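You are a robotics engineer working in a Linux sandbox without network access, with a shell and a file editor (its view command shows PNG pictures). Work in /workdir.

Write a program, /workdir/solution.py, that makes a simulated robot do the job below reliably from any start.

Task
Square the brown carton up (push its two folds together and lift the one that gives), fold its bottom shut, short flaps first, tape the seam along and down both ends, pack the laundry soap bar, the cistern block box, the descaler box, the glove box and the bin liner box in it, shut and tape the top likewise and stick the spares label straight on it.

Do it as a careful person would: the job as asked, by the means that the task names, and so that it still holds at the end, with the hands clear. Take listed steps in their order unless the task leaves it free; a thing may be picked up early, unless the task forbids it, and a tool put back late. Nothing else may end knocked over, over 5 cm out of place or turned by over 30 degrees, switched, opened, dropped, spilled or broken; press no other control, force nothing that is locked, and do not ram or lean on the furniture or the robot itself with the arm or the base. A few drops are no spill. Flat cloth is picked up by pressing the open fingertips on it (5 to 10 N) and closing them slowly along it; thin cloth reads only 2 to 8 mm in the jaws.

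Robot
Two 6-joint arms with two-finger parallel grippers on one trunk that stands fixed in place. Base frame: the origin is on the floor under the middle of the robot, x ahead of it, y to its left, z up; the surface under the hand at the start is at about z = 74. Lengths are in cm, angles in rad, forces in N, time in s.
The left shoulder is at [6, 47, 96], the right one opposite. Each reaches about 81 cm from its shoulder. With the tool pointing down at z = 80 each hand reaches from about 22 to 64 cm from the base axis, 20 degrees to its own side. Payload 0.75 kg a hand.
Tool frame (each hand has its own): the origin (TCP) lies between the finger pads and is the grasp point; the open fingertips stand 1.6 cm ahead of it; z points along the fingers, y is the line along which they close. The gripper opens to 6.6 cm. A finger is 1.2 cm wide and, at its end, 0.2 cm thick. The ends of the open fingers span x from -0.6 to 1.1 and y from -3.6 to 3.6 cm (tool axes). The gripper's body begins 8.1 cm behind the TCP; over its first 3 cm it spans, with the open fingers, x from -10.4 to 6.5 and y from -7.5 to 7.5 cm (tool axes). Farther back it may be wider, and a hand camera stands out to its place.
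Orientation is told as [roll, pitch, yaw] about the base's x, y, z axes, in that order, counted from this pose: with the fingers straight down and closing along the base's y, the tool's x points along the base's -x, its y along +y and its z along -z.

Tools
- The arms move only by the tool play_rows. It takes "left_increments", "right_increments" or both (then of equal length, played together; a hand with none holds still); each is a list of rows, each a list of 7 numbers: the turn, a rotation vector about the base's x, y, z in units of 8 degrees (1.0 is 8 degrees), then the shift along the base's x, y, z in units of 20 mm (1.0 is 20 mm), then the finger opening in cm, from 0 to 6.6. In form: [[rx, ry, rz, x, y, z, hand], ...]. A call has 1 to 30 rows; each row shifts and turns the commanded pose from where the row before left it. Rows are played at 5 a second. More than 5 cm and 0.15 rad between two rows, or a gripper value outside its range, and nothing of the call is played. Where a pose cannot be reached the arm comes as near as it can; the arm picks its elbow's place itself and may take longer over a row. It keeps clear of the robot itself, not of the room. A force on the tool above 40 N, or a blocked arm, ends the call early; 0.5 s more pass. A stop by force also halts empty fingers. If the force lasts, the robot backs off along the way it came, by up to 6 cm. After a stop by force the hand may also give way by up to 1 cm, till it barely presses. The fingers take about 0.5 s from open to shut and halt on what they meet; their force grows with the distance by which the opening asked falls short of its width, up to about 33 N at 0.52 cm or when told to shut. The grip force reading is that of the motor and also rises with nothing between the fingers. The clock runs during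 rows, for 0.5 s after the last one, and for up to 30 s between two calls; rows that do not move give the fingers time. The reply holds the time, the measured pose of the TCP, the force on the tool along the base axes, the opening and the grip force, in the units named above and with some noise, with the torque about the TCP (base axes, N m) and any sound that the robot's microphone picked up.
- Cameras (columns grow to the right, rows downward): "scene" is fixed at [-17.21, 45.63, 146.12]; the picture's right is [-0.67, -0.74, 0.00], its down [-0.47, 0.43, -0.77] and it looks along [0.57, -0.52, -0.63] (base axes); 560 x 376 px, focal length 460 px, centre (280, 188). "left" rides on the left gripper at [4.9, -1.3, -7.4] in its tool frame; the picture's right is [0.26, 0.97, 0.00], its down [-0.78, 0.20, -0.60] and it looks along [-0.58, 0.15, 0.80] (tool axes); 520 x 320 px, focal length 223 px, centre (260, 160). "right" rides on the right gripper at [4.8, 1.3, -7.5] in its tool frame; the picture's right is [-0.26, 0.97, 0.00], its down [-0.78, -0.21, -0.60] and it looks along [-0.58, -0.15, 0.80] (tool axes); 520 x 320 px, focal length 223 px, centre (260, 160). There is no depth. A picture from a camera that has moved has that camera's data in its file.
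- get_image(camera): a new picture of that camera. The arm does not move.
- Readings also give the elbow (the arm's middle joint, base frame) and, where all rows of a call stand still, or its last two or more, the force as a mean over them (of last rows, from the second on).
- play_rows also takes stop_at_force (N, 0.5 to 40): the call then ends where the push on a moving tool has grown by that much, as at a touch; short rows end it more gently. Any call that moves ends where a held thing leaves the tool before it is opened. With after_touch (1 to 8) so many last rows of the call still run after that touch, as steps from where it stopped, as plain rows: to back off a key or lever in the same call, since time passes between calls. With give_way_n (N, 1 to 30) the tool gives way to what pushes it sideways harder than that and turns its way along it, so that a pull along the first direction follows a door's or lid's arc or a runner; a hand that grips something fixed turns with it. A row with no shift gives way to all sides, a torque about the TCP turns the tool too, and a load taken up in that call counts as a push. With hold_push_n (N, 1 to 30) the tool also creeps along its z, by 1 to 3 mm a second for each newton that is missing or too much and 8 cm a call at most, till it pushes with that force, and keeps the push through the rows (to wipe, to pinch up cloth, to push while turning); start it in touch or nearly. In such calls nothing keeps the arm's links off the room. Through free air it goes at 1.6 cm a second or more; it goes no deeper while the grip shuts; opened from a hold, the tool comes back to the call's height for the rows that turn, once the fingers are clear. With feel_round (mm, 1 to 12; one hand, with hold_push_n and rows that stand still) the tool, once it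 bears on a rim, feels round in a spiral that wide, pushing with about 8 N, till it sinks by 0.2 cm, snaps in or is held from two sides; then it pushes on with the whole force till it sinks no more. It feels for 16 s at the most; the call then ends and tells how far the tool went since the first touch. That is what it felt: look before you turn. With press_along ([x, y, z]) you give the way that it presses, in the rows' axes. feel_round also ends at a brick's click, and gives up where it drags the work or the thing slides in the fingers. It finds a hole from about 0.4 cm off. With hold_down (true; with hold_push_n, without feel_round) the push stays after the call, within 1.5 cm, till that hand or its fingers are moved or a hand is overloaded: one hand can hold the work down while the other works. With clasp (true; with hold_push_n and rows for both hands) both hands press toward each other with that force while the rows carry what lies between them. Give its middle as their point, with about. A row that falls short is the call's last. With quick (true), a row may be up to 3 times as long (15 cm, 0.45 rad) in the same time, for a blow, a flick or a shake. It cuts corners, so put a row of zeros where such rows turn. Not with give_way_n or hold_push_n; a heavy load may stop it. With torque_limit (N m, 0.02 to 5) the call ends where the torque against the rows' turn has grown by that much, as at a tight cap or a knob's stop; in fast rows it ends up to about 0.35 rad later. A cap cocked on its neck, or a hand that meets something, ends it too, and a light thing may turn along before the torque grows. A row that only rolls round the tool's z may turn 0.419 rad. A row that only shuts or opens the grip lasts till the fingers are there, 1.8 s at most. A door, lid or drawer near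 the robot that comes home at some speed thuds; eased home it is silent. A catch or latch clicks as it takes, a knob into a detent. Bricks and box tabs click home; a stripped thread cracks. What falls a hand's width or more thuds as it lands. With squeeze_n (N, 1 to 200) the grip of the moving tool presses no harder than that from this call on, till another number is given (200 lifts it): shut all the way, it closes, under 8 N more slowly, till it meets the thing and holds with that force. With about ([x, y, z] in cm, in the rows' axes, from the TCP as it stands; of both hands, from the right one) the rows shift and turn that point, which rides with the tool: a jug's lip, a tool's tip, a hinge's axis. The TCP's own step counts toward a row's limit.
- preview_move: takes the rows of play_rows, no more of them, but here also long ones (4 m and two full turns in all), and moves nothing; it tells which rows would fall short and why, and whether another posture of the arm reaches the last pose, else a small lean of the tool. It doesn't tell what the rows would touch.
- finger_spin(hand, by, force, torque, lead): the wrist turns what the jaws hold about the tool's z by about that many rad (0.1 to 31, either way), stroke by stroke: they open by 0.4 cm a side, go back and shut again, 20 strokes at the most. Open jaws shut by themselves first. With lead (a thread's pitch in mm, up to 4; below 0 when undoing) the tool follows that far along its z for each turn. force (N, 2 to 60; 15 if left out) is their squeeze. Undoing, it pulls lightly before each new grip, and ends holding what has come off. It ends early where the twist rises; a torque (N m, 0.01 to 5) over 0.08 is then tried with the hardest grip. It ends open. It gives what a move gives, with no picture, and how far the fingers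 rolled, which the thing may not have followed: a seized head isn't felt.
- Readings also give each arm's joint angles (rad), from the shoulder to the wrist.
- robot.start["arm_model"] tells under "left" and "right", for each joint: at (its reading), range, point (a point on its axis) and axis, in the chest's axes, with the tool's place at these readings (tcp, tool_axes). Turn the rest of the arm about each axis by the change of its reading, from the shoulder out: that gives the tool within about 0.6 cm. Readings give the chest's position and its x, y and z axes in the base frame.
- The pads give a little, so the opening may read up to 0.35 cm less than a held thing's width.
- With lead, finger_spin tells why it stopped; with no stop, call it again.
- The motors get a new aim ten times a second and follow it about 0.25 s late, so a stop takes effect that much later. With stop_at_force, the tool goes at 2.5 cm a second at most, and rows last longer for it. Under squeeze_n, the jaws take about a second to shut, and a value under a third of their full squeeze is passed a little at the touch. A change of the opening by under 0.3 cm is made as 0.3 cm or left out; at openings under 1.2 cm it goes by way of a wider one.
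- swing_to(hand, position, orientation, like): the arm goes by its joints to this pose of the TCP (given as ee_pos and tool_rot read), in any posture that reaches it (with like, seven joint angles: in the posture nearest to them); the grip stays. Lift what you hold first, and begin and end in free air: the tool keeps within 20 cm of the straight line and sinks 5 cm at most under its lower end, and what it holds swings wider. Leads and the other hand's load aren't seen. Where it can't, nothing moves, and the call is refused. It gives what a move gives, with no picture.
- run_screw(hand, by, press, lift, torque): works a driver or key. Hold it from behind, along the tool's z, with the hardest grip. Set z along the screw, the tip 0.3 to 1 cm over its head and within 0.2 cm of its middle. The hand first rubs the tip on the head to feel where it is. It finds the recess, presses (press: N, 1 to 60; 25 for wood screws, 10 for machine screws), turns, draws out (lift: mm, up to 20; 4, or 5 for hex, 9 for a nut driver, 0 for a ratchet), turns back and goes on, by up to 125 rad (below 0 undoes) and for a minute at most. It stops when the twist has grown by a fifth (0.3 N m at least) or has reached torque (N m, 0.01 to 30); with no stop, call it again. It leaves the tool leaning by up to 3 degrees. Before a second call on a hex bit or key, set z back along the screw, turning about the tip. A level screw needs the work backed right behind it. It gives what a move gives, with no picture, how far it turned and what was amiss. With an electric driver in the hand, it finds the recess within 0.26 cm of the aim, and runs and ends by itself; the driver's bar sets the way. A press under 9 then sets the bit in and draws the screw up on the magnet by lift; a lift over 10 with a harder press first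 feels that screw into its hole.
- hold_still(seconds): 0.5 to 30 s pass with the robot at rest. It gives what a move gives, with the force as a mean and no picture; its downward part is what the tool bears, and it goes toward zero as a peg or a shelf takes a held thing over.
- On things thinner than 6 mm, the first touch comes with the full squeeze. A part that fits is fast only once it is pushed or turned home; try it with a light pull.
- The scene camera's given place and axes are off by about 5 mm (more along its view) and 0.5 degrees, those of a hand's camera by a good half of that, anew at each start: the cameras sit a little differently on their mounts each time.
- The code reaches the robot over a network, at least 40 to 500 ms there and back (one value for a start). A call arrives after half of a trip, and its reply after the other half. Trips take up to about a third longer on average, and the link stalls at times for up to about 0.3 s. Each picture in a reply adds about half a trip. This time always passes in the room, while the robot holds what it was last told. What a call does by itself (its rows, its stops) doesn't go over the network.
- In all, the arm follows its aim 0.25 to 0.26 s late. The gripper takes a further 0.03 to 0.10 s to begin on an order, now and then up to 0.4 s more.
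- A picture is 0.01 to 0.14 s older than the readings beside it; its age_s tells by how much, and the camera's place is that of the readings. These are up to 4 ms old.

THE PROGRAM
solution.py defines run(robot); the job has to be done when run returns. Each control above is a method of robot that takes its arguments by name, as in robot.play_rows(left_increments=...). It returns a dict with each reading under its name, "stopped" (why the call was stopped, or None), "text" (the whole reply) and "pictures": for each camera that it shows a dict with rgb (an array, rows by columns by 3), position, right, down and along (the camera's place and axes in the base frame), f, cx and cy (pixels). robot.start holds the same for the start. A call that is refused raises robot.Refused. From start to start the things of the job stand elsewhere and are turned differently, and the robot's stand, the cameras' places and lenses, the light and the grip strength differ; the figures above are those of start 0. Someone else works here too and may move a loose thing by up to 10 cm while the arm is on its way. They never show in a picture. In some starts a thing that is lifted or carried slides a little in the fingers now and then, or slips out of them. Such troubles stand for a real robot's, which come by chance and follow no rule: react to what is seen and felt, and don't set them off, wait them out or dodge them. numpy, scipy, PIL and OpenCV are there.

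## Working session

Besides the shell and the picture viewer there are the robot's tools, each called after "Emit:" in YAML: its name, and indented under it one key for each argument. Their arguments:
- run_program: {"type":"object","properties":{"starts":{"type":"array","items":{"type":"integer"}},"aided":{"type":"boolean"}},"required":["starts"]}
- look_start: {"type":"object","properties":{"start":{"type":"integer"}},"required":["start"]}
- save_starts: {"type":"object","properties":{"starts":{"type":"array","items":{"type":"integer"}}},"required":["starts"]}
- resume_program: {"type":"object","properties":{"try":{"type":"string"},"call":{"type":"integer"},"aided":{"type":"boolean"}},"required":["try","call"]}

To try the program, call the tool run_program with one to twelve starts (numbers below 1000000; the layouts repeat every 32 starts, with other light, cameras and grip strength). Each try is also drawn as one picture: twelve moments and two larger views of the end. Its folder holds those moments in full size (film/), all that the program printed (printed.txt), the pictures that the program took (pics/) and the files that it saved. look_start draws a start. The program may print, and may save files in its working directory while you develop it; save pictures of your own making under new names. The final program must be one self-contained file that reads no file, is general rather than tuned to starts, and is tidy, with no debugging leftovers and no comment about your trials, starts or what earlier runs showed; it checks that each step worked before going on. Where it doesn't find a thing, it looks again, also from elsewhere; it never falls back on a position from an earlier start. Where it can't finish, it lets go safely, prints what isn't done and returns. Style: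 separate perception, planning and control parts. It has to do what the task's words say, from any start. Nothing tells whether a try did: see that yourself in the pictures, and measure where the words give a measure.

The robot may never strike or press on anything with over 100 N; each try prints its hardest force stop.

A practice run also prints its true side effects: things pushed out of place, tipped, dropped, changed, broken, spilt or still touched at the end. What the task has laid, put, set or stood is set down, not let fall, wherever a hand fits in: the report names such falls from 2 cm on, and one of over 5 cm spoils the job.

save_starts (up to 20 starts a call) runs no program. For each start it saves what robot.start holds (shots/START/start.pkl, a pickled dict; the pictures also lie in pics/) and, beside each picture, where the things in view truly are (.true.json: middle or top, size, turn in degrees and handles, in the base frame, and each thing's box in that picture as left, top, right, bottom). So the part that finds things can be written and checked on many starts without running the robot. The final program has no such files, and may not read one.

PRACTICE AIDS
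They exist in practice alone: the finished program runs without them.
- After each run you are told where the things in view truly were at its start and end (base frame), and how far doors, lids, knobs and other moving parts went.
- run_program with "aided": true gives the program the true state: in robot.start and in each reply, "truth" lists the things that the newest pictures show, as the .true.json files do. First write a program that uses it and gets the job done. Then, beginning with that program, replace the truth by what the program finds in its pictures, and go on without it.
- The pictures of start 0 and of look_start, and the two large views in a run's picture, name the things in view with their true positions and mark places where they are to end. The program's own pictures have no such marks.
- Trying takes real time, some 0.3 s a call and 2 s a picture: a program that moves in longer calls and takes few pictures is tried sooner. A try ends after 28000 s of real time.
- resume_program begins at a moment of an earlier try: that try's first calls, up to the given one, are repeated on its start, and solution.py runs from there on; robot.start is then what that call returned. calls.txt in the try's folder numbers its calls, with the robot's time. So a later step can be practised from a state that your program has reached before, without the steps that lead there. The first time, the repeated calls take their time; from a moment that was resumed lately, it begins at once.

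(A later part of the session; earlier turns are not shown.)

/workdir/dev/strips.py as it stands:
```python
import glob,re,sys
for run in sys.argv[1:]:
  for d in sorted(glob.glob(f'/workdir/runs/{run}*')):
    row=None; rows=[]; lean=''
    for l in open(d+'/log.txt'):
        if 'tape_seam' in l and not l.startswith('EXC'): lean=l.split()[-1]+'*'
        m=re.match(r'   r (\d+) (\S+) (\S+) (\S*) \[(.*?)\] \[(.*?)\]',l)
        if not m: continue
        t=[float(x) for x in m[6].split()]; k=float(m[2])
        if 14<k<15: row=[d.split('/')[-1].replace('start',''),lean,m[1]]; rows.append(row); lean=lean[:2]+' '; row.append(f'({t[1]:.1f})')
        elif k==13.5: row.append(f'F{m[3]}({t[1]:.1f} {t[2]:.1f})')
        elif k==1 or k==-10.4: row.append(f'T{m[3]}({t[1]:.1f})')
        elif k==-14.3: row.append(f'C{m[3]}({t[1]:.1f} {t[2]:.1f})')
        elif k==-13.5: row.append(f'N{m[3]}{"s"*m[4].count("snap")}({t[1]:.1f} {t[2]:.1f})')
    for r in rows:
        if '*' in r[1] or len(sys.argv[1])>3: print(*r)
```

```bash
cd /workdir && cat src/f_job.py | sed -n 1,520p
```

```text
# ======================================================================
# The job
# ======================================================================

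# Tape that is being stuck down is heard to rip off the roll, once in about 2.5 cm.
LEAST_RIPS = {"far end": 1, "far half": 3, "near half": 4, "corner": 0, "near end": 1}


class Job:
    """The steps of the job, each made of looking, planning, moving and checking."""

    def __init__(self, robot):
        self.world = World()
        self.body = Body(robot, self.world)
        self.eyes, self.arm = Eyes(self.body, self.world), self.body.arm
        self.reserved, self.places, self.put_back = [], {}, {}
        self.gun_held, self.prised = GUN_IN_TOOL, 0

    def steps(self):
        return [("look the table over", self.look_over),
                ("square the carton up", self.square_up),
                ("stand it on end", self.stand_up),
                *self.shutting("bottom", 140),
                ("tip it over", self.tip_over),
                ("set it upright", self.set_upright),
                *((f"pack the {name}", partial(self.pack, name)) for name in ITEMS),
                *self.shutting("top", 130),
                ("stick the label on", self.stick_label),
                ("see that the label is straight", self.inspect),
                ("leave the tape gun as it lay", self.turn_gun_back)]

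    def look_over(self):
        self.eyes.survey()
        self.places = carton_places(self.world)
        self.reserved = [gun_way(self.world.things[GUN]), work_way(*self.places.values())]
        self.places[GUN] = self.world.things[GUN]

    def approach(self, name, hand, paths, choose=lambda frame: None):
        """Put the open fingers round a thing, looking at it before and after the last stretch: it may be moved meanwhile.

        paths(frame, choose(frame)) are that stretch and the path that is to follow. Gives the frame and the choice.
        """
        for _ in range(5):
            choice = choose(self.world.things[name])
            self.body.travel(hand, sum(paths(self.world.things[name], choice), []))
            if found := self.eyes.glance(name, hand):
                self.world.things[name], path = found, paths(found, choice)[0]
                if self.body.probe(hand, path) and self.eyes.glance(name, hand):
                    return found, choice
                self.body.move(hand, path[0])
            self.eyes.find(name, hand)
        raise Failure(f"the fingers do not get round the {name}")

    def release(self, hand, opening):
        self.body.grip(hand, opening, squeeze_n=200)
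        self.arm[hand].bear()
        self.put_back.pop(hand, None)

    # The small boxes

    def pick(self, name, grips, most=np.inf):
        """Lift a small box by the easiest of some grips, if it costs no more than `most`; gives that grip."""
        hand = ITEMS[name].hand
        arm = self.arm[hand]

        def grip_for(block):
            grip, _, cost = plan_grip(self.world, name, block, grips)
            if cost > most:
                raise Setback(f"the {name} is hemmed in")
            return grip
        item, chosen = self.approach(name, hand, lambda block, grip: [item_reach(block, *grip)], grip_for)
        if np.abs(self.body.grip(hand, 0, squeeze_n=14) - item.size[1:]).min() > 0.5:
            raise Setback(f"the {name} is not between the fingers")
        arm.bear(arm.at.into(item.surface()))
        self.put_back[hand] = partial(self.set_down, name, item, chosen)
        self.body.nudge(hand, 7 * Z)
        return chosen

    def set_down(self, name, spot, grip):
        hand, path = ITEMS[name].hand, [shifted(pose, 0.1 * Z, 0) for pose in item_reach(spot, *grip)]
        self.body.travel(hand, descent(path[-1], 7), [name])
        self.body.move(hand, path[-1])
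        self.release(hand, OPEN)
        self.world.things[name] = spot
        self.body.move(hand, path[0]._replace(grip=OPEN))

    def park(self, name, ways=(), depth=0):
        """Set a small box aside, off some ways and so that it can be gripped for packing."""
        hand = ITEMS[name].hand
        grip, way, _ = plan_grip(self.world, name, self.world.things[name], ANY_GRIP)
        for other in way.blocked_by(self.world) if depth < 1 else ():
            self.park(other, [way, *ways], depth + 1)
        self.body.rest(OTHER[hand])
        grip = self.pick(name, ANY_GRIP)
        self.set_down(name, plan_parking(self.world, name, grip, [*ways, *self.reserved]), grip)
        self.world.things[name] = self.eyes.glance(name, hand) or self.eyes.find(name, hand)

    def make_room(self, *ways):
        """Take the small boxes off some ways; True if any was on them."""
        blocking = [(name, way) for way in ways for name in way.blocked_by(self.world)]
        for name, way in blocking:
            if name in way.blocked_by(self.world):
                self.park(name, ways)
        return bool(blocking)

    def put_in(self, name):
        hand = ITEMS[name].hand
        self.eyes.watch()
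        self.shift_carton(self.places["packing"])
        paths = packing_paths(footing(self.world.things[CARTON]), name)
        self.body.rest(OTHER[hand])
        if plan_grip(self.world, name, self.eyes.find(name, hand), packing_grips(name))[2] > EASY:
            self.park(name)
        self.pick(name, packing_grips(name), EASY)
        self.body.travel(hand, sum(paths.values(), []), [name])
        self.body.follow({hand: paths["in"] + paths["down"]})
        if self.arm[hand].give[2] > 1.2:
            self.body.follow({hand: paths["down"][::-1] + paths["down"]})
        self.release(hand, paths["out"][0].grip)
        self.body.follow({hand: paths["out"]})

    def pack(self, name):
        if not self.eyes.sees_packed(name):
            self.put_in(name)
            if not self.eyes.sees_packed(name):
                raise Setback(f"the {name} is not in the carton")
        del self.world.things[name]

    # Erecting and moving the carton

    def slide_flat(self, goal):
        """One stroke of the fingertips on the flat carton."""
        paths = sliding_paths(self.world.things[FLAT], goal)
        for hand in reversed(paths):
            self.body.travel(hand, descent(paths[hand][0], 6) + paths[hand])
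            self.body.move(hand, paths[hand][0], free=True)
            self.body.feel(hand, TABLE)
        self.body.follow({hand: dragged(path, self.arm[hand].want.p[2]) for hand, path in paths.items()}, hold_push_n=8)
        self.body.follow({hand: descent(self.arm[hand].want, 6)[::-1] for hand in paths})

    def place_flat(self):
        """Make room to open the carton, sliding it if need be; gives the plan for opening it."""
        goal = None
        for _ in range(12):
            flat = self.eyes.find_flat()
            option, way, cost = plan_squaring(self.world, self.places["bottom"])
            if cost >= FEASIBLE and (goal is None or alike(flat, goal, 3, 5)):
                goal, slide, _ = plan_sliding(self.world, self.places["bottom"])
            if self.make_room(way if cost < FEASIBLE else slide, *self.reserved):
                continue
            if cost < FEASIBLE:
                return option
            self.slide_flat(goal)
        raise Failure("there is no room to open the carton")

    def square_up(self):
        if FLAT in self.world.things:
            self.open_flat(*self.place_flat())
        self.eyes.watch()

    def open_flat(self, bed, skew):
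        keys = squaring_keys(self.world.things[FLAT], bed, skew)
        for hand in HANDS[::-1]:
            self.body.travel(hand, sweep(partial(fold_pose, hand), sum(keys.values(), [])))
        self.work_folds(keys["reach"], free=True)
        self.work_folds(keys["lower"])
        for hand in HANDS:
            self.body.feel_table(hand)
        self.work_folds(keys["ready"])
        self.prise(keys["meet"], keys["prise"])
        self.work_folds(keys["catch"], step=0.25)
        if self.work_folds(keys["bend"]) < fold_distance(keys["bend"][-1]):
            raise Setback("the carton has slipped from between the hands")
        self.body.wait(3)
        del self.world.things[FLAT]
        self.world.things[CARTON] = lying_tube(bed)
        self.work_folds(keys["lay"])
        self.work_folds(keys["leave"])

    def work_folds(self, keys, step=0.8, **options):
        """Take both hands through some keys; gives the distance between their fingertips."""
        follow = self.body.persevere if keys[0].opening > UPRIGHT else self.body.follow
        follow(sweep_both(fold_pose, keys, step), **options)
        return np.linalg.norm(self.arm["left"].lowest_tip - self.arm["right"].lowest_tip)

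    def prise(self, meet, lift):
        """Push the folds together and lift the right one. It gives only if both are pushed at the height of their creases."""
        before = self.work_folds(meet)
        for _ in range(4):
            if max(abs(arm.give[2]) for arm in self.arm.values()) < 0.1:
                break
            for arm in self.arm.values():
                arm.learn_height()
            self.work_folds(meet[::-1])
            before = self.work_folds(meet)
        if not 0.35 < before - self.work_folds(lift) < 1.4:
            self.work_folds([key._replace(squeeze=min(key.squeeze, 3)) for key in (meet + lift)[::-1]])
            raise Setback("the carton does not open")

    def pinch(self, reach, onward, needed=True):
        self.body.travel("right", reach + onward)
        self.body.follow({"right": reach}, free=True)
        if not 0.1 < self.body.grip("right", 0) < 0.8 and needed:
            raise Setback("the carton's flap is not between the fingers")

    def carry(self, path, goal):
        """Pinch the carton by a long flap and take it along a path. If it slips out, it lands on the old side or the new one."""
        before, ready = self.world.things[CARTON], shifted(path[0], Z - 6 * path[0].R[:, 2], OPEN)
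        self.pinch([ready] + line(ready, path[0]._replace(grip=OPEN)), path)
        with suppress(Setback):
            self.body.follow({"right": path})
        self.body.grip("right", 3)
        self.body.nudge("right", np.clip(104 - self.arm["right"].at.p[2], 2, 8) * Z)
        if self.eyes.watch(goal, before).R[2] @ goal.R[2] < 0.5:
            raise Setback("the carton has slipped out of the fingers")

    def stand_up(self):
        tube, goal = self.world.things[CARTON], self.places["bottom"]
        self.carry(standing_way(footing(tube, -HALF_WIDTH * tube.across), goal), upturned(goal))

    def shift_carton(self, goal, slack=1.8):
        for _ in range(3):
            carton = self.world.things[CARTON]
            if alike(footing(carton), goal, slack, 2.2 * slack) or carton.flaps[2] > UPRIGHT:
                return
            self.carry(dragging(carton, goal), Carton((*goal.p[:2], carton.p[2]), goal.R, carton.skirt, carton.flaps, carton.shear))

    def tip_over(self):
        before = self.world.things[CARTON]
        rest = upright(41, before.p[1], TABLE, before.yaw)
        keys = tipping_keys(before.rim, rest)
        for hand in HANDS:
            self.body.travel(hand, sweep(partial(clasp_pose, hand), sum(keys.values(), [])))
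        for stage in keys:
            self.body.follow(sweep_both(clasp_pose, keys[stage]), free=stage == "reach")
        if self.eyes.watch(on_end(rest), before).R[2, 2] > 0.5:
            raise Setback("the carton has slipped from between the hands")

    def set_upright(self):
        goal = self.places["packing"]
        self.carry(righting(footing(self.world.things[CARTON]), goal), on_bottom(goal))

    # Shutting and taping

    def shutting(self, side, bend):
        return [(f"fold the near {side} flap", partial(self.fold_short_flap, side, -1, bend)),
                (f"fold the far {side} flap", partial(self.fold_short_flap, side, 1, bend)),
                (f"fold and tape the long {side} flaps", partial(self.shut_and_tape, side)),
                ("lay the tape gun down", self.return_gun)]

    def shut_and_tape(self, side):
        self.shift_carton(self.places[side])
        self.shut_long_flaps()
        step_aside = [long_flap_path(self.world.things[CARTON], "left", "aside")]
        self.attempt(partial(self.tape_seam, step_aside), ["right"])
        self.body.rest("left")

    def fold_short_flap(self, side, end, bend):
        """A flap that has been bent before need not be pinched: the fingers push it on."""
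        self.shift_carton(self.places[side], 1.8 if end < 0 else 4)
        carton, flap = self.world.things[CARTON], int(end > 0)
        paths = short_flap_paths(carton, end, bend)
        self.pinch(paths["reach"], paths["over"] + paths["back"], needed=not carton.flaps[flap])
        carton.flaps[flap] = UPRIGHT
        self.body.follow({"right": paths["over"]})
        self.body.wait(6)
        if carton.rim.into(self.arm["right"].lowest_tip)[2] > 0:
            raise Setback("a short flap does not fold")
        self.body.follow({"right": paths["back"]})
        carton.flaps[flap] = 65
        self.eyes.watch()

    def shut_long_flaps(self):
        """Fold the left flap while the right hand keeps the short ones down, then the right; the left hand holds both."""
        def path(hand, *stages):
            return long_flap_path(self.world.things[CARTON], hand, *stages)
        carton = self.world.things[CARTON]
        wedging = wedge_paths(carton) if carton.flaps[2] < UPRIGHT else {}
        if wedging:
            self.body.travel("right", wedging["reach"] + wedging["in"])
            self.body.follow({"right": wedging["reach"]}, free=True)
        self.body.travel("left", path("left", "draw", "crease", "hold", "both", "aside"))
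        if wedging:
            self.body.follow({"right": wedging["in"]})
        self.body.follow({"left": path("left", "draw")})
        if wedging:
            self.body.follow({"right": wedging["out"]})
        self.body.follow({"left": path("left", "crease")})
        self.body.wait(4)
        self.body.follow({"left": path("left", "hold")})
        self.world.things[CARTON].flaps[[0, 1, 3]] = 90
        self.eyes.watch(hands=["right"])
        self.body.travel("right", path("right", "draw", "crease", "hold"))
        self.body.follow({"right": path("right", "draw", "crease")})
        self.body.wait(4)
        self.body.follow({"right": path("right", "hold")})
        self.body.follow({"left": path("left", "both")})
        self.body.nudge("right", 6 * Z - 4 * Y)
        self.world.things[CARTON].flaps[:] = 90
        self.eyes.watch(hands=["right"])

    def move_gun(self, path_of, choose, width=2.1, squeeze=200):
        """Grip the gun where it has some width and follow path_of(gun, choose(gun)); gives where it lay and the choice."""
        def paths(*given):
            return advance(path_of(*given)[0]._replace(grip=min(width + 2.9, OPEN))), path_of(*given)
        gun, choice = self.approach(GUN, "right", paths, choose)
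        if abs(self.body.grip("right", 0, squeeze_n=squeeze) - width) > 0.4:
            raise Setback("the tape gun is not between the fingers")
        self.body.follow({"right": path_of(gun, choice)})
        self.put_back["right"] = partial(self.body.follow, {"right": path_of(gun, choice)[::-1]})
        return gun, choice

    def leave_gun(self, lying, opening=5, way=Z):
        self.release("right", opening)
        self.world.things[GUN] = lying
        self.body.nudge("right", 8 * way)

    def fetch_gun(self, home):
        gun, how = self.move_gun(lambda gun, how: gun_hoisting(gun, *how), partial(plan_fetching, self.world, home), squeeze=12)
        arm, down = self.arm["right"], fetching_paths(gun, home, *how)[1]
        arm.bear(arm.at.into(arm.at.p + span((-6, -6, -27), (6, 6, -9)).surface()), GUN_WEIGHT)
        self.body.travel("right", down, [GUN])
        self.body.follow({"right": down})
        self.leave_gun(home)

    def topple_gun(self, home):
        gun, how = self.move_gun(lambda gun, how: toppling_paths(gun, home, *how)[0], partial(plan_toppling, self.world, home), 5.4)
        arm, (_, down, lying) = self.arm["right"], toppling_paths(gun, home, *how)
        arm.bear(arm.at.into(gun.out(GUN_BODY) + 6 * Z), GUN_WEIGHT)
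        self.body.travel("right", down, [GUN])
        self.body.follow({"right": down})
        self.leave_gun(lying, OPEN, -arm.at.R[:, 2])

    def bring_gun_home(self):
        """If it is not there, look till two sightings agree, and fetch it."""
        home = self.places[GUN]
        for _ in range(9):
            before, gun = self.world.things[GUN], self.eyes.find(GUN, "right")
            if alike(gun, home, 5, 45):
                return
            if alike(gun, before, 4, 20):
                (self.topple_gun if on_edge(gun) else self.fetch_gun)(home)
                self.eyes.watch(hands=["right"])
        raise Failure("the tape gun does not come to lie at its place")

    def settle_gun(self, turn_for):
        """See to it that the gun lies at its place, and turn it there by turn_for(gun)."""
        self.bring_gun_home()
        if turn_for(self.world.things[GUN]):
            self.leave_gun(gun_turned(*self.move_gun(gun_turning, turn_for)))

    def turn_gun_back(self):
        def turn_for(gun):
            angle = wrap(self.places[GUN].yaw - gun.yaw)
            return angle * (abs(angle) > 20)
        self.settle_gun(turn_for)
        self.body.rest("right")

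    def take_gun(self):
        def hold_for(gun):
            if gun_turn(gun):
                raise Setback("the tape gun does not lie as it did")
            return GUN_IN_TOOL
        self.settle_gun(gun_turn)
        gun, arm = self.move_gun(gun_raising, hold_for)[0], self.arm["right"]
        arm.bear(GUN_IN_TOOL.out(GUN_BODY), GUN_WEIGHT)
        self.gun_held, self.put_back["right"] = GUN_IN_TOOL, partial(self.lower_gun, gun)
        self.body.nudge("right", 8 * Z)
        self.put_back["right"] = partial(self.lay_gun, gun, arm.q)
        self.body.drive("right", gun_swing(), 0)

    def check_gun(self):
        """See that the gun is still in the hand and, unless it is canted between the jaws, whether it has slid there."""
        arm = self.arm["right"]
        if abs(arm.opening - 2.2) > 0.5:
            raise Setback("the tape gun has slipped out of the fingers")
        if arm.opening < 2.25:
            views = [self.eyes.view(camera) for camera in ("right", "scene")]
            self.gun_held = find_held(gun_shape, arm.at, GUN_IN_TOOL, views, 0.5) or self.gun_held
        arm.bear(self.gun_held.out(GUN_BODY), GUN_WEIGHT, self.gun_held.out(ROLLER))

    def return_gun(self):
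        if "right" in self.put_back:
            self.put_back["right"]()
        self.eyes.watch()

    def lay_gun(self, home, over_home):
        arm, (outside, taping) = self.arm["right"], gun_swing()
        self.body.nudge("right", np.clip(self.world.things[CARTON].rim.p[2] + 10 - arm.at.out(arm.load)[:, 2].min(), 0, 10) * Z)
        self.body.travel("right", [Pose(*forward("right", taping)[:2], 0)], [GUN], taping)
        if not self.body.drive("right", [taping, outside, over_home], 0):
            raise Setback("the right arm is held up on its way")
        self.put_back["right"] = partial(self.lower_gun, home)
        self.lower_gun(home)

    def lower_gun(self, home):
        self.check_gun()
        down = gun_lowering(home, self.gun_held, self.arm["right"].q)
        self.body.move("right", down[0], free=True)
        self.body.follow({"right": down})
        self.leave_gun(home)

    def tape_seam(self, step_aside):
        """Lay a strip; halfway, the holding hand takes the path that is left in `step_aside`.

        A strip with a gap is laid anew, with the roller a little to one side where the gap was.
        """
        self.take_gun()
        self.check_gun()
        rim, misses = self.world.things[CARTON].rim, dict.fromkeys(LEAST_RIPS, 0)
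        self.body.travel("right", taping_path(rim, GUN_IN_TOOL, sum(taping_keys(rim, {}).values(), [])), [GUN])
        while max(misses.values()) < 5:
            self.check_gun()
            if not alike(self.gun_held, GUN_IN_TOOL, 3, 13):
                raise Setback("the tape gun has slid in the fingers")
            keys = taping_keys(rim, {stage: (0, 0.8, -0.8)[n % 3] for stage, n in misses.items()})
            for stage, stroke in keys.items():
                if stage in ("far half", "near half", "near end"):
                    self.check_gun()
                if stage == "near half" and step_aside:
                    self.body.follow({"left": step_aside.pop()})
                if self.roll(rim, stroke) < LEAST_RIPS.get(stage, -1):
                    break
            else:
                self.body.nudge("left", 7 * Z + 3 * Y)
                return
            caught = np.linalg.norm(self.arm["right"].give) > 3
            self.roll(rim, taping_return(keys, stage))
            if caught:
                raise Setback("the roller has caught on the carton")
            misses[stage] += 1
        raise Failure("the tape does not stick")

    def roll(self, rim, keys):
        """Take the gun through some keys; gives the number of rips heard, or -1 if the tape snapped.

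        The holding hand takes up the roller's push on an end wall.
        """
        hold, along, self.body.heard = self.arm["left"].want, rim.R[:, 0], ""
        for first, *rest in zip(keys, keys[1:]) if keys[0].lean > 45 else [keys]:
            first, self.prised = canted(first, self.prised), self.arm["right"].opening
            paths = {"right": taping_path(rim, self.gun_held, [first] + [canted(key, self.prised) for key in rest])}
            pushes = np.clip([pose.push @ along for pose in paths["right"]], -3, 3)
            if np.abs(pushes).max() > 2:
                paths["left"] = [hold._replace(push=hold.push - push * along - abs(push) * Z) for push in pushes]
            self.body.follow(paths)
        if abs(keys[-1].along) > 14:
            self.body.settle("right")
        return -1 if "snap" in self.body.heard else self.body.heard.count("rip")

    # The label

    def stick_label(self):
        goal = label_place(self.world.things[CARTON].rim)
        if LABEL in self.world.things:
            self.lay_label(goal)
        for hand, path in (("left", label_paths(goal)["hold"]), ("right", rubbing_paths(goal)["rub"])):
            if np.linalg.norm(self.arm[hand].at.p - path[0].p) > 8:
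                self.body.travel(hand, descent(path[0], 6) + path)
            self.body.follow({hand: path})
        self.body.nudge("left", 6 * Z)

    def lay_label(self, goal):
        """Peel the label off its feeder and tack it down."""
        arm = self.arm["left"]
        self.body.rest("right")
        self.eyes.find(LABEL, "left")
        label = self.approach(LABEL, "left", lambda at, _: (label_paths(at)["reach"], label_paths(at)["peel"]))[0]
        self.body.grip("left", 0)
        self.body.follow({"left": label_paths(label)["peel"]})
        laying, rubbing = label_paths(goal), rubbing_paths(goal)
        arm.bear(span((-4, -5, 0), (4, 5, 12)).surface())
        self.body.travel("left", descent(laying["lay"][0], 4) + laying["lay"] + laying["leave"], [LABEL])
        self.body.move("left", laying["lay"][0])
        views = self.eyes.tour("right", overhead_poses("right", goal.out((2, -6, 5))), 2) or [self.eyes.view("scene")]
        seen = find_held(band_shape, arm.at, LABEL_IN_TOOL, views, 0.3)
        if not seen:
            raise Setback("the label is not in the fingers")
        if not alike(seen, LABEL_IN_TOOL, 1.5, 1.8):
            laying = {stage: regripped(path, LABEL_IN_TOOL, seen) for stage, path in laying.items()}
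        arm.bear()
        del self.world.things[LABEL]
        self.body.travel("right", sum(rubbing.values(), []))
        self.body.follow({"left": laying["lay"]})
        self.body.follow({"right": rubbing["tack"]})
        self.body.grip("left", 1.5)
        self.body.follow({"left": laying["leave"]})

    def inspect(self):
        rim = self.eyes.watch().rim
        self.body.rest("left")
        views = self.eyes.tour("right", overhead_poses("right", rim.p), 2)
        self.body.rest("right")
        label = find_label(views + [self.eyes.view("scene")], WALL + 0.45, CARD)
        if not label or not alike(label, rim, HALF_WIDTH - LABEL_WIDTH / 2 + 1, 8):
            raise Failure("the label does not lie straight on the carton")

    # Setbacks

    def attempt(self, step, hands=HANDS):
        for _ in range(3):
            try:
                return step()
            except Setback as setback:
                print(f"Trying again: {setback}.")
                self.let_go(hands)
                if CARTON in self.world.things:
                    self.eyes.watch(hands=hands)
        step()

    def let_go(self, hands=HANDS):
        """Put down what the hands hold and take them clear."""
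        for hand in hands:
            arm = self.arm[hand]
            if hand in self.put_back and self.body.grip(hand, 0) > 1:
                self.put_back[hand]()
            self.release(hand, arm.grip if arm.push.any() else min(OPEN, arm.opening + 2))
            self.body.nudge(hand, Z - 6 * arm.want.R[:, 2])
```

```bash
cd /workdir && diff keep/src168/f_job.py src/f_job.py; diff keep/src168/d_plan.py src/d_plan.py; diff keep/src168/e_control.py src/e_control.py; diff keep/src168/d_site.py src/d_site.py
```

```text
8c8
< LEAST_RIPS = {"far end": 2, "far half": 3, "near half": 4, "corner": 0, "near end": 1}
---
> LEAST_RIPS = {"far end": 1, "far half": 3, "near half": 4, "corner": 0, "near end": 1}
18,19c18,19
<         self.reserved, self.places, self.gun_held = [], {}, GUN_IN_TOOL
<         self.put_back = {}
---
>         self.reserved, self.places, self.put_back = [], {}, {}
>         self.gun_held, self.prised = GUN_IN_TOOL, 0
25c25
<                 *self.shutting("bottom", 140, 78),
---
>                 *self.shutting("bottom", 140),
29c29
<                 *self.shutting("top", 130, 66),
---
>                 *self.shutting("top", 130),
247c247
<     def shutting(self, side, bend, lean):
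---
>     def shutting(self, side, bend):
250c250
<                 (f"fold and tape the long {side} flaps", partial(self.shut_and_tape, side, lean)),
---
>                 (f"fold and tape the long {side} flaps", partial(self.shut_and_tape, side)),
253c253
<     def shut_and_tape(self, side, lean):
---
>     def shut_and_tape(self, side):
257c257
<         self.attempt(partial(self.tape_seam, lean, step_aside), ["right"])
---
>         self.attempt(partial(self.tape_seam, step_aside), ["right"])
405c405
<     def tape_seam(self, lean, step_aside):
---
>     def tape_seam(self, step_aside):
413c413
<         self.body.travel("right", taping_path(rim, GUN_IN_TOOL, sum(taping_keys(rim, lean, {}).values(), [])), [GUN])
---
>         self.body.travel("right", taping_path(rim, GUN_IN_TOOL, sum(taping_keys(rim, {}).values(), [])), [GUN])
418c418
<             keys = taping_keys(rim, lean, {stage: (0, -0.8, 0.8)[n % 3] for stage, n in misses.items()})
---
>             keys = taping_keys(rim, {stage: (0, 0.8, -0.8)[n % 3] for stage, n in misses.items()})
420c420
<                 if stage in ("far half", "near end"):
---
>                 if stage in ("far half", "near half", "near end"):
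437c437
<         """Take the gun through some keys; gives the number of rips heard, or -1 if the tape snapped before its end.
---
>         """Take the gun through some keys; gives the number of rips heard, or -1 if the tape snapped.
441,446c441,448
<         stroke, hold, along = taping_path(rim, self.gun_held, keys), self.arm["left"].want, rim.R[:, 0]
<         paths, pushes = {"right": stroke}, [pose.push @ along for pose in stroke]
<         if np.abs(pushes).max() > 2:
<             paths["left"] = [hold._replace(push=hold.push - push * along - abs(push) * Z) for push in np.clip(pushes, -3, 3)]
<         self.body.heard = ""
<         self.body.follow(paths)
---
>         hold, along, self.body.heard = self.arm["left"].want, rim.R[:, 0], ""
>         for first, *rest in zip(keys, keys[1:]) if keys[0].lean > 45 else [keys]:
>             first, self.prised = canted(first, self.prised), self.arm["right"].opening
>             paths = {"right": taping_path(rim, self.gun_held, [first] + [canted(key, self.prised) for key in rest])}
>             pushes = np.clip([pose.push @ along for pose in paths["right"]], -3, 3)
>             if np.abs(pushes).max() > 2:
>                 paths["left"] = [hold._replace(push=hold.push - push * along - abs(push) * Z) for push in pushes]
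>             self.body.follow(paths)
449c451
<         return -1 if "snap" in self.body.heard and keys[-1].height > -3 else self.body.heard.count("rip")
---
>         return -1 if "snap" in self.body.heard else self.body.heard.count("rip")
475c477
<         views = self.eyes.tour("right", overhead_poses("right", goal.out((2, -6, 5))), 2) + [self.eyes.view("scene")]
---
>         views = self.eyes.tour("right", overhead_poses("right", goal.out((2, -6, 5))), 2) or [self.eyes.view("scene")]
359,361c359,360
<     poses = [tool_axes(rot(Z, a) @ X, -Z) for a in (-100, 60)]
<     return [next(q for q in postures("right", Pose(vec(34, -42, 113) + HAND_LENGTH * R[:, 2], R, 0)) if q[3] < 0)
<             for R in poses]
---
>     wrists = [Frame((34, -42, z), tool_axes(rot(Z, a) @ X, -Z)) for z, a in ((113, -100), (116.5, 60))]
>     return [next(q for q in postures("right", Pose(wrist.out(HAND_LENGTH * Z), wrist.R, 0)) if q[3] < 0) for wrist in wrists]
375,376c374,375
< def taping_keys(rim, lean, aside):
<     """By stages: up the far end wall, along the seam toward the robot, and down the near end wall at `lean`.
---
> def taping_keys(rim, aside):
>     """By stages: up the far end wall, along the seam toward the robot, and down the near end wall.
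381a381
>     There its handle stays as low as the robot's platform allows, because the blade cuts when the handle rises.
383,384c383,387
<     end, top = 13.5, 1.6
<     cant, low = (np.interp(lean, (66, 78), values) for values in ((11, 5), (-4.2, -4.8)))
---
>     end, top, lowest = 13.5, 1.6, PLATFORM_TOP - 2 - rim.p[2]
>     low = max(-4.8, lowest)
> 
>     def near(along, height, *rest):
>         return -along, height, min(78, 67 + 2.4 * (height - lowest)), *rest
391,396c394,399
<         "near half": [(-3, top, 8, -1, -9), (-10.4, top, 11, -1, -9)],
<         "corner": [(-10.8, top, 25, 0, -2), (-11.5, top, lean, 0, -1), (-14.3, 1.2, lean), (-14.3, -0.4, lean)],
<         "near end": [(-end, -0.4, lean, 0, -0.5), (-end, -0.4, lean, 3, -0.5, 0, 0.3),
<                      (-end, -0.9, lean, 4.3, -0.5, 0.6 * cant, 0.5), (-end, low, lean, 4.3, -1, cant, 0.7),
<                      (-end, low + 0.3, lean, 0, 0, cant, 0.3)],
<         "cut": [(-16.5, -3.5, lean, 0, 0, cant), (-18, 9, lean, 0, 0, cant)]}
---
>         "near half": [(-3, top, 8, -1, -9, 0, 0.1), (-10.4, top, 11, -1, -9, 0, 0.3)],
>         "corner": [(-10.8, top, 25, 0, -2, 0, 0.3), near(11.5, top, 0, -1), near(14.3, 1.2), near(14.3, -0.4)],
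>         "near end": [near(end, -0.4, 0, -0.5), near(end, -0.4, 3, -0.5, 0, 0.3),
>                      *(near(end, height, 4.3, -0.8, 0, 0.6) for height in np.linspace(-0.9, low, 4)),
>                      near(end, low + 0.3, 0, 0, 0, 0.3)],
>         "cut": [near(16.5, -3.4), near(18, 9)]}
408,409c411,416
<     return [key._replace(height=max(3.5, key.height), twist=1.5 * key.twist, push_along=0, push_up=0,
<                          cant=last.cant * (key.lean > 20)) for key in (last, *passed)]
---
>     return [key._replace(height=max(3.5, key.height), twist=1.5 * key.twist, push_along=0, push_up=0) for key in (last, *passed)]
> 
> 
> def canted(key, opening):
>     """At the near end the hand makes up for the gun's cant, which shows in how far it has prised the jaws apart."""
>     return key._replace(cant=np.clip(46 * (opening - 2.18), 0, 16)) if key.lean > 45 else key
```

```bash
cd /workdir && grep -n "def taping_keys" -B45 -A60 src/d_plan.py; python3 dev/strips.py 172_ | cut -c1-220
```

```text
329-    """Paths that lift the gun by the roll that it stands on and tip it over at its home, and how it then lies."""
330-    R = rot(gun.R[:, 2], tilt) @ rot(Z, gun.yaw + turn) @ DOWN
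331-    grasp = Pose(gun.out((*HUB[:2], -0.2)) - 4.4 * R[:, 2], R, 0.0)
332-    held, stood = Frame(*grasp[:2]).inverse.frame(gun), Frame(gun.p, rot(Z, home.yaw + spin - gun.yaw) @ gun.R)
333-    stood = Frame(stood.p + (home.out((2, 2, 0)) - toppled(stood, 90 * side).out((2, 2, 0))) * (1, 1, 0), stood.R)
334-    over = sweep(lambda angle: holding(toppled(stood, angle), held), [(0,), (48 * side,)])
335-    return descent(grasp, 6)[::-1], descent(over[0], 6) + over[1:], toppled(stood, 90 * side)
336-
337-
338-def gun_turned(gun, angle):
339-    R = rot(Z, angle) @ gun.R
340-    return Frame(gun.out(HUB) - R @ HUB, R)
341-
342-
343-def gun_turn(gun):
344-    """By how much the lying gun is to be turned about its roll for the wrist to take it in the right posture."""
345-    def fits(angle):
346-        path = gun_raising(gun_turned(gun, angle), GUN_IN_TOOL)[::3]
347-        return any(q[5] > 0 for q in entries("right", path)) and ease("right", path) > 0.04
348-    least = next(filter(fits, sorted(range(-180, 180, 2), key=abs)), 0)
349-    return least + 5 * np.sign(least)
350-
351-
352-def gun_turning(gun, angle):
353-    grasp = Pose(vec(-3, 0, 0.5), DOWN, 0.0)
354-    return sweep(lambda a: gun_turned(gun, a).pose(grasp), [(0,), (angle,)], 0.5, 0.05)
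355-
356-
357-def gun_swing():
358-    """Joint angles by which the hanging gun goes round the outside to the taping posture."""
359-    wrists = [Frame((34, -42, z), tool_axes(rot(Z, a) @ X, -Z)) for z, a in ((113, -100), (116.5, 60))]
360-    return [next(q for q in postures("right", Pose(wrist.out(HAND_LENGTH * Z), wrist.R, 0)) if q[3] < 0) for wrist in wrists]
361-
362-
363-Roll = namedtuple("Roll", "along height lean push_along push_up cant aside twist", defaults=(0,) * 5)
364-
365-
366-def roller_pose(held, *key):
367-    """Carton frame: the gun with its roller at a place by the seam, its handle leaning toward the robot."""
368-    k = Roll(*key)
369-    R = rot(Z, k.twist) @ rot(Y, 90 - k.lean) @ rot(X, 90)
370-    gun = Frame(vec(k.along, k.aside, k.height) - R @ ROLLER, R)
371-    return holding(gun, slid(held, 0, roll=k.cant), vec(k.push_along, 0, k.push_up))
372-
373-
374:def taping_keys(rim, aside):
375-    """By stages: up the far end wall, along the seam toward the robot, and down the near end wall.
376-
377-    A push on an end wall cants the gun between the jaws before it bears, so the hand turns ahead by as much.
378-    The roller clears each corner unloaded, because it would climb back over the edge under the push.
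379-    The gun is twisted a little against the carton: at the far end so that the arm is not stretched, and at the
380-    near end so that the wall's push goes through the pads and does not swivel it.
381-    There its handle stays as low as the robot's platform allows, because the blade cuts when the handle rises.
382-    """
383-    end, top, lowest = 13.5, 1.6, PLATFORM_TOP - 2 - rim.p[2]
384-    low = max(-4.8, lowest)
385-
386-    def near(along, height, *rest):
387-        return -along, height, min(78, 67 + 2.4 * (height - lowest)), *rest
388-    stages = {
389-        "reach": [(16, 4.5, 14), (15.3, -4, 8), (14.5, -4, 7)],
390-        "far end": [(end, -4, 7), (end, -4, 7, -3, 0, -12, -0.3), (end, -2.5, 7, -3, 1, -12, -0.6),
391-                    (end, 0.2, 7, -3, 1, -12, -0.8), (end, 0.4, 7, 0, 1, 0, -0.8)],
392-        "far half": [(end, 2.5, 7, 0, 3), (11, 3, 4, -1, 2), (10.8, top, 3, -1, -5), (11.7, top, 4, 0, -7),
393-                     (11.2, top, 3, -1, -8), (6, top, -8, -1, -8), (1, top, -8, -1, -8)],
394-        "near half": [(-3, top, 8, -1, -9, 0, 0.1), (-10.4, top, 11, -1, -9, 0, 0.3)],
395-        "corner": [(-10.8, top, 25, 0, -2, 0, 0.3), near(11.5, top, 0, -1), near(14.3, 1.2), near(14.3, -0.4)],
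396-        "near end": [near(end, -0.4, 0, -0.5), near(end, -0.4, 3, -0.5, 0, 0.3),
397-                     *(near(end, height, 4.3, -0.8, 0, 0.6) for height in np.linspace(-0.9, low, 4)),
398-                     near(end, low + 0.3, 0, 0, 0, 0.3)],
399-        "cut": [near(16.5, -3.4), near(18, 9)]}
400-
401-    def fitted(key, stage):
402-        twist = np.interp(key.along, (-10.8, 1, 12), (5.5, 0, min(0, -3 - rim.yaw)))
403-        return key._replace(aside=key.aside + aside.get(stage, 0), twist=twist)
404-    return chained({stage: [fitted(Roll(*key), stage) for key in keys] for stage, keys in stages.items()})
405-
406-
407-def taping_return(keys, stage):
408-    """From the end of a stage back over the carton to the beginning."""
409-    last = keys[stage][-1]
410-    passed = [key for key in (*keys["corner"][2:0:-1], keys["near half"][1], keys["reach"][0]) if key.along > last.along]
411-    return [key._replace(height=max(3.5, key.height), twist=1.5 * key.twist, push_along=0, push_up=0) for key in (last, *passed)]
412-
413-
414-def canted(key, opening):
415-    """At the near end the hand makes up for the gun's cant, which shows in how far it has prised the jaws apart."""
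416-    return key._replace(cant=np.clip(46 * (opening - 2.18), 0, 16)) if key.lean > 45 else key
417-
418-
419-def taping_path(rim, held, keys):
420-    """A gun that has swivelled between the pads is left to hang as it does: the hand only shifts to make up for it."""
421-    upright_held = Frame(held.out(ROLLER) - GUN_IN_TOOL.R @ ROLLER, GUN_IN_TOOL.R)
422-    return [rim.pose(pose) for pose in sweep(partial(roller_pose, upright_held), keys, 0.4, 0.05)]
423-
424-
425-# ======================================================================
426-# Planning: the label
427-# ======================================================================
428-
429-LABEL_BITE = 1.3
430-
431-
432-def label_place(rim):
433-    """On the carton's top, and far enough out for the hand that comes from the robot's side."""
434-    return Frame(rim.out((np.clip(40.5 - rim.p[0], 0, 3.5), 2.5, 0.3)), rim.R)
172_114 tape_seam* 254 (0.2) F2(-0.0 -0.8) T4(-0.6) T0(-2.1)
172_114 ta  272 (0.9) F2(0.1 -1.0) T4(-1.3) T5(0.1) C0(-1.9 -0.5) N2(-1.1 -4.3)
172_114 tape_seam* 644 (-0.1) F2(-0.2 -0.6) T5(0.4) T6(0.3) C0(-0.2 -1.0) N-1s(-0.3 -3.8)
172_114 ta  677 (0.8) F2(0.6 -0.7) T4(0.5) T6(0.3) C0(-0.2 -0.6) N2(0.8 -4.4)
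172_116 tape_seam* 236 (0.1) F3(0.1 -0.9) T4(-0.8) T5(-0.2) C0(-1.3 -0.3) N2(-0.3 -4.9)
172_116 tape_seam* 623 (0.2) F2(0.7 -0.9) T5(-0.6) T4(-0.2) C1(-0.7 0.1) N1(0.3 -2.9)
172_148 tape_seam* 239 (-0.2) F3(0.5 -0.6) T4(0.3) T5(0.3) C0(-0.6 -0.8) N3(1.1 -5.2)
172_148 tape_seam* 628 (0.1) F3(0.5 -0.9) T4(0.3) T6(0.1) C0(-0.5 -0.7) N3(0.1 -3.7)
172_149 tape_seam* 230 (0.2) F3(-0.4 0.1) T3(0.6) T6(0.6) C0(-0.7 -0.4) N3(0.3 -5.3)
172_149 tape_seam* 616 (-0.2) F2(0.0 0.3) T5(-0.1) T5(0.7) C1(0.5 -0.3) N3(1.0 -3.7)
172_150 tape_seam* 243 (0.1) F3(0.5 -0.5) T4(-0.2) T5(0.1) C0(-1.1 -0.6) N3(-0.0 -5.4)
172_150 tape_seam* 614 (-0.2) F3(0.1 -0.4) T4(-0.5) T5(0.1) C1(-0.1 -0.5) N3(-0.1 -4.3)
172_151 tape_seam* 245 (0.8) F3(0.0 -0.3) T4(0.4) T5(0.3) C0(-0.8 -0.6) N3(0.9 -5.2)
172_151 tape_seam* 619 (0.6) F3(0.4 -0.3) T4(-0.0) T6(0.5) C0(-0.5 -0.8) N3(-0.0 -3.9)
172_152 tape_seam* 224 (0.0) F3(0.2 -0.5) T4(-0.6) T5(0.1) C0(-0.8 -0.7) N3(0.2 -5.3)
172_152 tape_seam* 615 (-0.0) F3(0.6 -0.4) T5(-0.4) T6(0.2) C0(-0.4 -0.3) N3(0.5 -3.8)
172_153 tape_seam* 344 (-0.5) F3(-0.5 -0.7) T4(-0.8) T0(-1.7)
172_153 ta  362 (-0.7) F3(-0.2 -0.7) T5(0.4) T5(0.6) C0(-0.9 -1.1) N2(0.4 -4.6)
172_153 tape_seam* 747 (0.2) F3(0.4 -0.8) T4(0.1) T6(1.5) C0(0.8 -0.7) N2(0.1 -3.6)
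172_154 tape_seam* 265 (-0.0) F3(0.2 -0.8) T6(-0.1) T3(-0.9)
172_154 ta  283 (-0.5) F3(-0.5 -0.2) T4(0.1) T6(0.6) C0(-1.4 -0.9) N3(-0.9 -5.7)
172_154 tape_seam* 686 (0.1) F3(1.1 -0.6) T4(0.5) T5(1.1) C1(-0.1 -0.5) N3(0.2 -4.1)
172_155 tape_seam* 228 (-0.2) F3(-0.2 0.0) T4(-0.2) T6(-0.1) C0(-1.0 -0.5) N3(1.1 -5.0)
172_155 tape_seam* 640 (0.1) F3(0.4 -0.4) T4(-0.5) T6(0.3) C0(0.1 -0.3) N3(0.2 -3.7)
172_156 tape_seam* 251 (-0.9) F3(-0.5 -0.8) T6(-0.7) T0(-1.4)
172_156 ta  269 (-1.1) F3(-0.6 -0.7) T5(-0.5) T5(0.3) C0(-1.6 -0.5) N3(-0.9 -4.8)
172_156 tape_seam* 713 (0.1) F3(0.7 -0.5) T4(-0.1) T5(0.0) C1(-0.9 -0.4) N3(-0.7 -3.3)
172_157 tape_seam* 236 (0.4) F3(-0.3 -0.7) T6(0.3) T5(-0.2) C0(-1.1 -1.1) N3(1.0 -5.3)
172_157 tape_seam* 624 (0.6) F3(0.3 -0.2) T4(0.6) T5(0.5) C1(0.5 -0.1) N3(1.6 -3.9)
```

```bash
cd /workdir && ls -d runs/172_* | head -20; cat dev/strips.py | head -50; sed -n 1,146p src/dev.py
```

```text
runs/172_start114
runs/172_start116
runs/172_start148
runs/172_start149
runs/172_start150
runs/172_start151
runs/172_start152
runs/172_start153
runs/172_start154
runs/172_start155
runs/172_start156
runs/172_start157
import glob,re,sys
for run in sys.argv[1:]:
  for d in sorted(glob.glob(f'/workdir/runs/{run}*')):
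    row=None; rows=[]; lean=''
    for l in open(d+'/log.txt'):
        if 'tape_seam' in l and not l.startswith('EXC'): lean=l.split()[-1]+'*'
        m=re.match(r'   r (\d+) (\S+) (\S+) (\S*) \[(.*?)\] \[(.*?)\]',l)
        if not m: continue
        t=[float(x) for x in m[6].split()]; k=float(m[2])
        if 14<k<15: row=[d.split('/')[-1].replace('start',''),lean,m[1]]; rows.append(row); lean=lean[:2]+' '; row.append(f'({t[1]:.1f})')
        elif k==13.5: row.append(f'F{m[3]}({t[1]:.1f} {t[2]:.1f})')
        elif k==1 or k==-10.4: row.append(f'T{m[3]}({t[1]:.1f})')
        elif k==-14.3: row.append(f'C{m[3]}({t[1]:.1f} {t[2]:.1f})')
        elif k==-13.5: row.append(f'N{m[3]}{"s"*m[4].count("snap")}({t[1]:.1f} {t[2]:.1f})')
    for r in rows:
        if '*' in r[1] or len(sys.argv[1])>3: print(*r)

# ---- dev ----
import builtins, pickle, time, sys, io, base64, zlib, functools
np.set_printoptions(precision=2,suppress=True,linewidth=200)
_L=open('log.txt','w')
def print(*a): builtins.print(*[round(float(x),2) if isinstance(x,(float,np.floating)) else x for x in a],file=_L,flush=True)
def dbg(*a): print('   .',_spy.n,*a)
_S=open('replies.pkl','wb'); _K=open('states.pkl','wb'); _F=open('fits.pkl','wb')
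class _P(pickle.Pickler):
    def persistent_id(s,o):
        if isinstance(o,type) and o.__module__==Frame.__module__: return o.__name__
        if isinstance(o,Spy): return '_spy'
class _U(pickle.Unpickler):
    def persistent_load(s,n): return globals()[n]
def _dumps(o): f=io.BytesIO(); _P(f).dump(o); return zlib.compress(f.getvalue(),1)
View.__getstate__=lambda v:{**v.__dict__,'known':{},'hsv':None,'rgb':None}
View.__copy__=lambda v:(o:=object.__new__(View),o.__dict__.update(v.__dict__))[0]
class Spy:
    def __init__(s,r):
        global _spy; _spy=s; s.r=r; s.start=r.start; s.Refused=r.Refused; s.T={}; s.n=FROM; s.np=0; s.job=None; s.note(r.start)
    def save(s): pickle.dump((s.n,_dumps((s.job,s.T))),_K); _K.flush()
    def note(s,o):
        s.new={t['name']:dict(t,n=s.n) for t in o.get('truth') or []}; s.T.update(s.new)
        pickle.dump({k:v for k,v in o.items() if k!='pictures'},_S); _S.flush()
    def __getattr__(s,k):
        def f(**kw):
            try: o=getattr(s.r,k)(**kw)
            except s.Refused as e: print('  ! refused',s.n,k,str(e)[:150]); raise
            s.n+=1; s.note(o); s.np+=k=='get_image'
            if k!='get_image':
                e=[l[:200] for l in o['text'].split('\n') if l and not l.startswith(('left_','right_','chest','clock','left joints','right joints','stops so')) and 'squeeze' not in l and set(l.replace(',','').split())-{'heard:','rip','snap'}]
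                if e: print('  !',s.n,e)
            return o
        return f
def pic(*cams):
    return [_spy.job.eyes.view(c) for c in cams or ('scene',)]
def fr(f): return None if f is None else f'({f.p[0]:.1f} {f.p[1]:.1f} {f.yaw:.0f})'
def true_of(name):
    T=_spy.T
    if name in ITEMS and name in T: return upright(*T[name]['centre'],T[name]['yaw'])
    if name==FLAT: t=T['brown carton inside']; R=rot(Z,t['yaw']); return Frame(vec(*t['top'][:2],74)+R@vec(8.5,4.8,0),R)
    if name==GUN and 'red tape gun' in T: g=T['red tape gun']; R=rot(Z,g['yaw'])@rot(X,180*(g['tilt']>170)); return Frame(g['handles'][0]+R@vec(7.25,0,0),R)
    if name==LABEL and 'spares label' in T: t=T['spares label']; return upright(*t['centre'],t['yaw']+90)
def err(name,f):
    t=true_of(name)
    return '' if t is None or f is None else f'e({f.p[0]-t.p[0]:.1f} {f.p[1]-t.p[1]:.1f} {wrap(f.yaw-t.yaw):.0f})'
def hinges():
    return ' '.join(''.join(w[0] for w in n.split()[2:4])+f"{t['now']:.0f}" for n,t in sorted(_spy.T.items(),key=lambda a:a[0].split()[3:]+a[0].split()) if 'now' in t and abs(t['now'])>2.5 and 'right wall' not in n and 'back wall' not in n)
def carton_true():
    g=lambda n:_spy.T.get('brown carton'+n); P=[p for p in ((g(''),g(' back wall')),(g(' left wall'),g(' right wall'))) if None not in p]
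    if P: a,b=max(P,key=lambda p:min(p[0]['n'],p[1]['n'])); return (vec(*a['centre'])+b['centre'])/2
def _wrap(cls,name,before=None,after=None):
    f=getattr(cls,name) if cls else globals()[name]
    @functools.wraps(f)
    def g(*a,**k):
        if before: before(*a,**k)
        o=f(*a,**k)
        if after: after(o,*a,**k)
        return o
    setattr(cls,name,g) if cls else globals().__setitem__(name,g)
def _step(name):
    def before(s,*a,**k): _spy.save(); print(_spy.n,name,*[x[:7] if isinstance(x,str) else x for x in a if isinstance(x,(str,int,float,np.number))])
    _wrap(Job,name,before)
for _n in STEPS:
    if hasattr(Job,_n): _step(_n)
def _rec(kind,*data): pickle.dump((_spy.n,kind,_dumps((data,_spy.T,_spy.job.eyes.white))),_F); _F.flush()
_wrap(Body,'picture',after=lambda v,*a:setattr(v,'k',_spy.np))
def _found(o,s,name,*a,**k):
    t=true_of(name)
    if t is not None and not alike(Frame((*o.p[:2],t.p[2]),o.R),t,.8,3) or VERB or name==FLAT: print('   f',_spy.n,name[:7],fr(o),err(name,o))
_wrap(Eyes,'find',after=_found)
def _finder(name,f):
    def g(views):
        o=f(views); _rec(name,views,o)
        if o is None: print('   none',_spy.n,name,len(views))
        return o
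    return g
Eyes.FINDERS={n:_finder(n,f) for n,f in Eyes.FINDERS.items()}
_wrap(Eyes,'survey',after=lambda o,s:print('  ','edge',round(s.world.near_edge,1),*[n[:3]+fr(f)+err(n,f) for n,f in s.world.things.items() if n not in (FEEDER,*ITEMS)]))
def _carton(o,guess,views):
    _rec('carton',views,o,guess); t=carton_true()
    print('   c',_spy.n,len(views),*(('none',t) if o is None else (fr(footing(o)),f'sh{o.shear:.0f}',o.flaps.round().astype(int),'' if t is None else f'e{(o.p-t).round(1)} y{_spy.T["brown carton"]["yaw"]}')),hinges())
_wrap(None,'find_carton',after=_carton)
def _held(o,shape,tool,held,views,*a):
    _rec('held',views,o,tool,held)
    if o is None or not alike(o,held,1.,8) or VERB: print('   h',_spy.n,o and ((o.p-held.p).round(1),round(np.degrees(to_rotvec(o.R@held.R.T)[1]))))
_wrap(None,'find_held',after=_held)
_wrap(Job,'roll',after=lambda o,s,rim,k:print('   r',_spy.n,k[-1][0],o,'snap'*s.body.heard.count('snap'),rim.into(s.arm['right'].at.out(s.arm['right'].contact)).round(1),true_roller().round(1),np.linalg.norm(s.arm['right'].give).round(1)))
def _tp(rim,held,keys):
    if len(keys)==2 and keys[0].push_along>4 and keys[1].push_along==0: print('   E',_spy.n,true_roller().round(1),f'L{true_lean():.0f} cant{keys[0].cant:.0f}',gun_state(),_spy.job.body.reply['right_grip_force'])
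_wrap(None,'taping_path',before=_tp)
def _near(o,shape,frame,views):
    n=next((k for k,f in SHAPES.items() if f is shape),'?'); _rec('near '+n,views,o,frame); t=true_of(n)
    if o is None or t is not None and not alike(Frame((*o.p[:2],t.p[2]),o.R),t,.7,3) or VERB: print('   g',_spy.n,n[:7],err(n,frame),'->',o and err(n,o))
_wrap(None,'find_near',after=_near)
def _wf(o,s,k,**kw): k[-1].squeeze>=3 and print('   w',_spy.n,f"{k[-1].opening} a{o:.2f} h{_spy.T['brown carton left wall']['now']}",*[f"{a.give[2]:.2f}" for a in s.arm.values()])
_wrap(Job,'work_folds',after=_wf)
_fl=find_label
def find_label(views,*a):
    o=_fl(views,*a); _rec('stuck',views,o); print('   L',fr(o),err(LABEL,o)); return o
def inside():
    F=upright(*carton_true()[:2],74,wrap(_spy.T['brown carton']['yaw'],180))
    return ' '.join(f"{n[:3]}{F.into(t['centre']).round(1)}{wrap(t['yaw']-F.yaw,180):.0f}"+(f"t{t['tilt']}" if t['tilt'] else '') for n,t in _spy.T.items() if n in ITEMS and np.abs(F.into(t['centre'])[:2]).max()<12)
_wrap(Job,'pack',after=lambda *a:print('   in',inside()))
_wrap(None,'area_inside',after=lambda o,c,col,v:(_rec('inside',[v],c),2<o<15 and print('   none? area',_spy.n,o)))
def _tails(o,s):
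    c=s.world.things[CARTON]; V=sum((s.eyes.tour('right',end_poses(c.rim,e),1) for e in (1,-1)),[]); _rec('tails',V,c)
_wrap(Job,'return_gun',after=_tails)
def job(robot):
    r=Spy(robot)
    r.job=N=Job(r)
    if STATE:
        r.job,r.T=_U(io.BytesIO(zlib.decompress(base64.b64decode(STATE)))).load(); O=r.job
        for o,n in ((O,N),(O.body,N.body),(O.eyes,N.eyes),(O.world,N.world),*((O.arm[h],N.arm[h]) for h in HANDS)): o.__dict__={**n.__dict__,**o.__dict__}
    return r.job
def true_rim():
    T=_spy.T; f,b=T['brown carton'],T['brown carton back wall']; return upright(*(vec(*f['centre'])+b['centre'])/2+5.3*Z,wrap(f['yaw'],180))
def true_roller():
    rim=true_rim(); t=_spy.T['red tape gun']; c,h=vec(*t['centre']),vec(*t['handles'][0]); n=-rim.R[:,1]
    u=rot(n,-np.degrees(np.arctan2(1.8,9.3)))@unit(c-h); n=unit(n-u*(n@u)); return rim.into(Frame(h+7.25*u,np.column_stack([u,np.cross(n,u),n])).out(ROLLER))
def true_gun():
    rim=true_rim(); t=_spy.T['red tape gun']; c,h=vec(*t['centre']),vec(*t['handles'][0]); n=-rim.R[:,1]
    u=rot(n,-np.degrees(np.arctan2(1.8,9.3)))@unit(c-h); n=unit(n-u*(n@u)); return Frame(h+7.25*u,np.column_stack([u,np.cross(n,u),n]))
def gun_state():
    a=_spy.job.arm['right']; g=_spy.T['red tape gun']; h,c=a.at.into(g['handles'][0]),a.at.into(g['centre']); d=c-h
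    return f"h{h.round(1)} sw{15-np.degrees(np.arctan2(d[2],d[0])):.0f} pry{np.degrees(np.arcsin(d[1]/np.linalg.norm(d)))+11:.1f} o{a.opening} F{a.force.round()}"
def true_lean():
    g=true_gun(); return np.degrees(np.arcsin(g.R[:,0]@true_rim().R[:,0]))
def pieces(J,rim,keys,step=1.0):
    K=[keys[0]]
    for a,b in zip(keys,keys[1:]): K+=[Roll(*k) for k in np.linspace(a,b,2+int(np.hypot(a[0]-b[0],a[1]-b[1])/step-.01))[1:]]
    hold,along=J.arm['left'].want,rim.R[:,0]
    for a,b in zip(K,K[1:]):
        stroke=taping_path(rim,J.gun_held,[a,b]); P=[np.clip(p.push@along,-3,3)*(abs(b.along)>13) for p in stroke]
        J.body.heard=''; J.body.follow({'right':stroke,'left':[hold._replace(push=hold.push-p*along-abs(p)*Z) for p in P]})
        print(' ',_spy.n,*vec(b.along,b.aside,b.height,b.push_along,b.push_up,b.cant).round(1),repr(J.body.heard),true_roller().round(1),f'L{true_lean():.0f}',gun_state())
def to_far_end(J,lean):
    J.take_gun(); J.check_gun(); rim=J.world.things[CARTON].rim; K=taping_keys(rim,{})
    J.body.travel("right", taping_path(rim, GUN_IN_TOOL, sum(K.values(), [])), [GUN]); J.check_gun(); J.roll(rim,K['reach']); _spy.save(); print(_spy.n,'saved',J.body.reply['right_grip_force'])
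    return rim,K
def end_poses(rim, end):
    """Poses from which the right hand's camera sees the near (-1) or far (1) end wall."""
    eyes = (((21, -12, 9), -120), ((21, -17, 9), -80)) if end > 0 else (((-24, -12, 8), 0), ((-22, -8, 11), 0))
    return [gaze("right", rim.out(eye), rim.out((end * HALF_LENGTH, 0, -5)), spin) for eye, spin in eyes]
```

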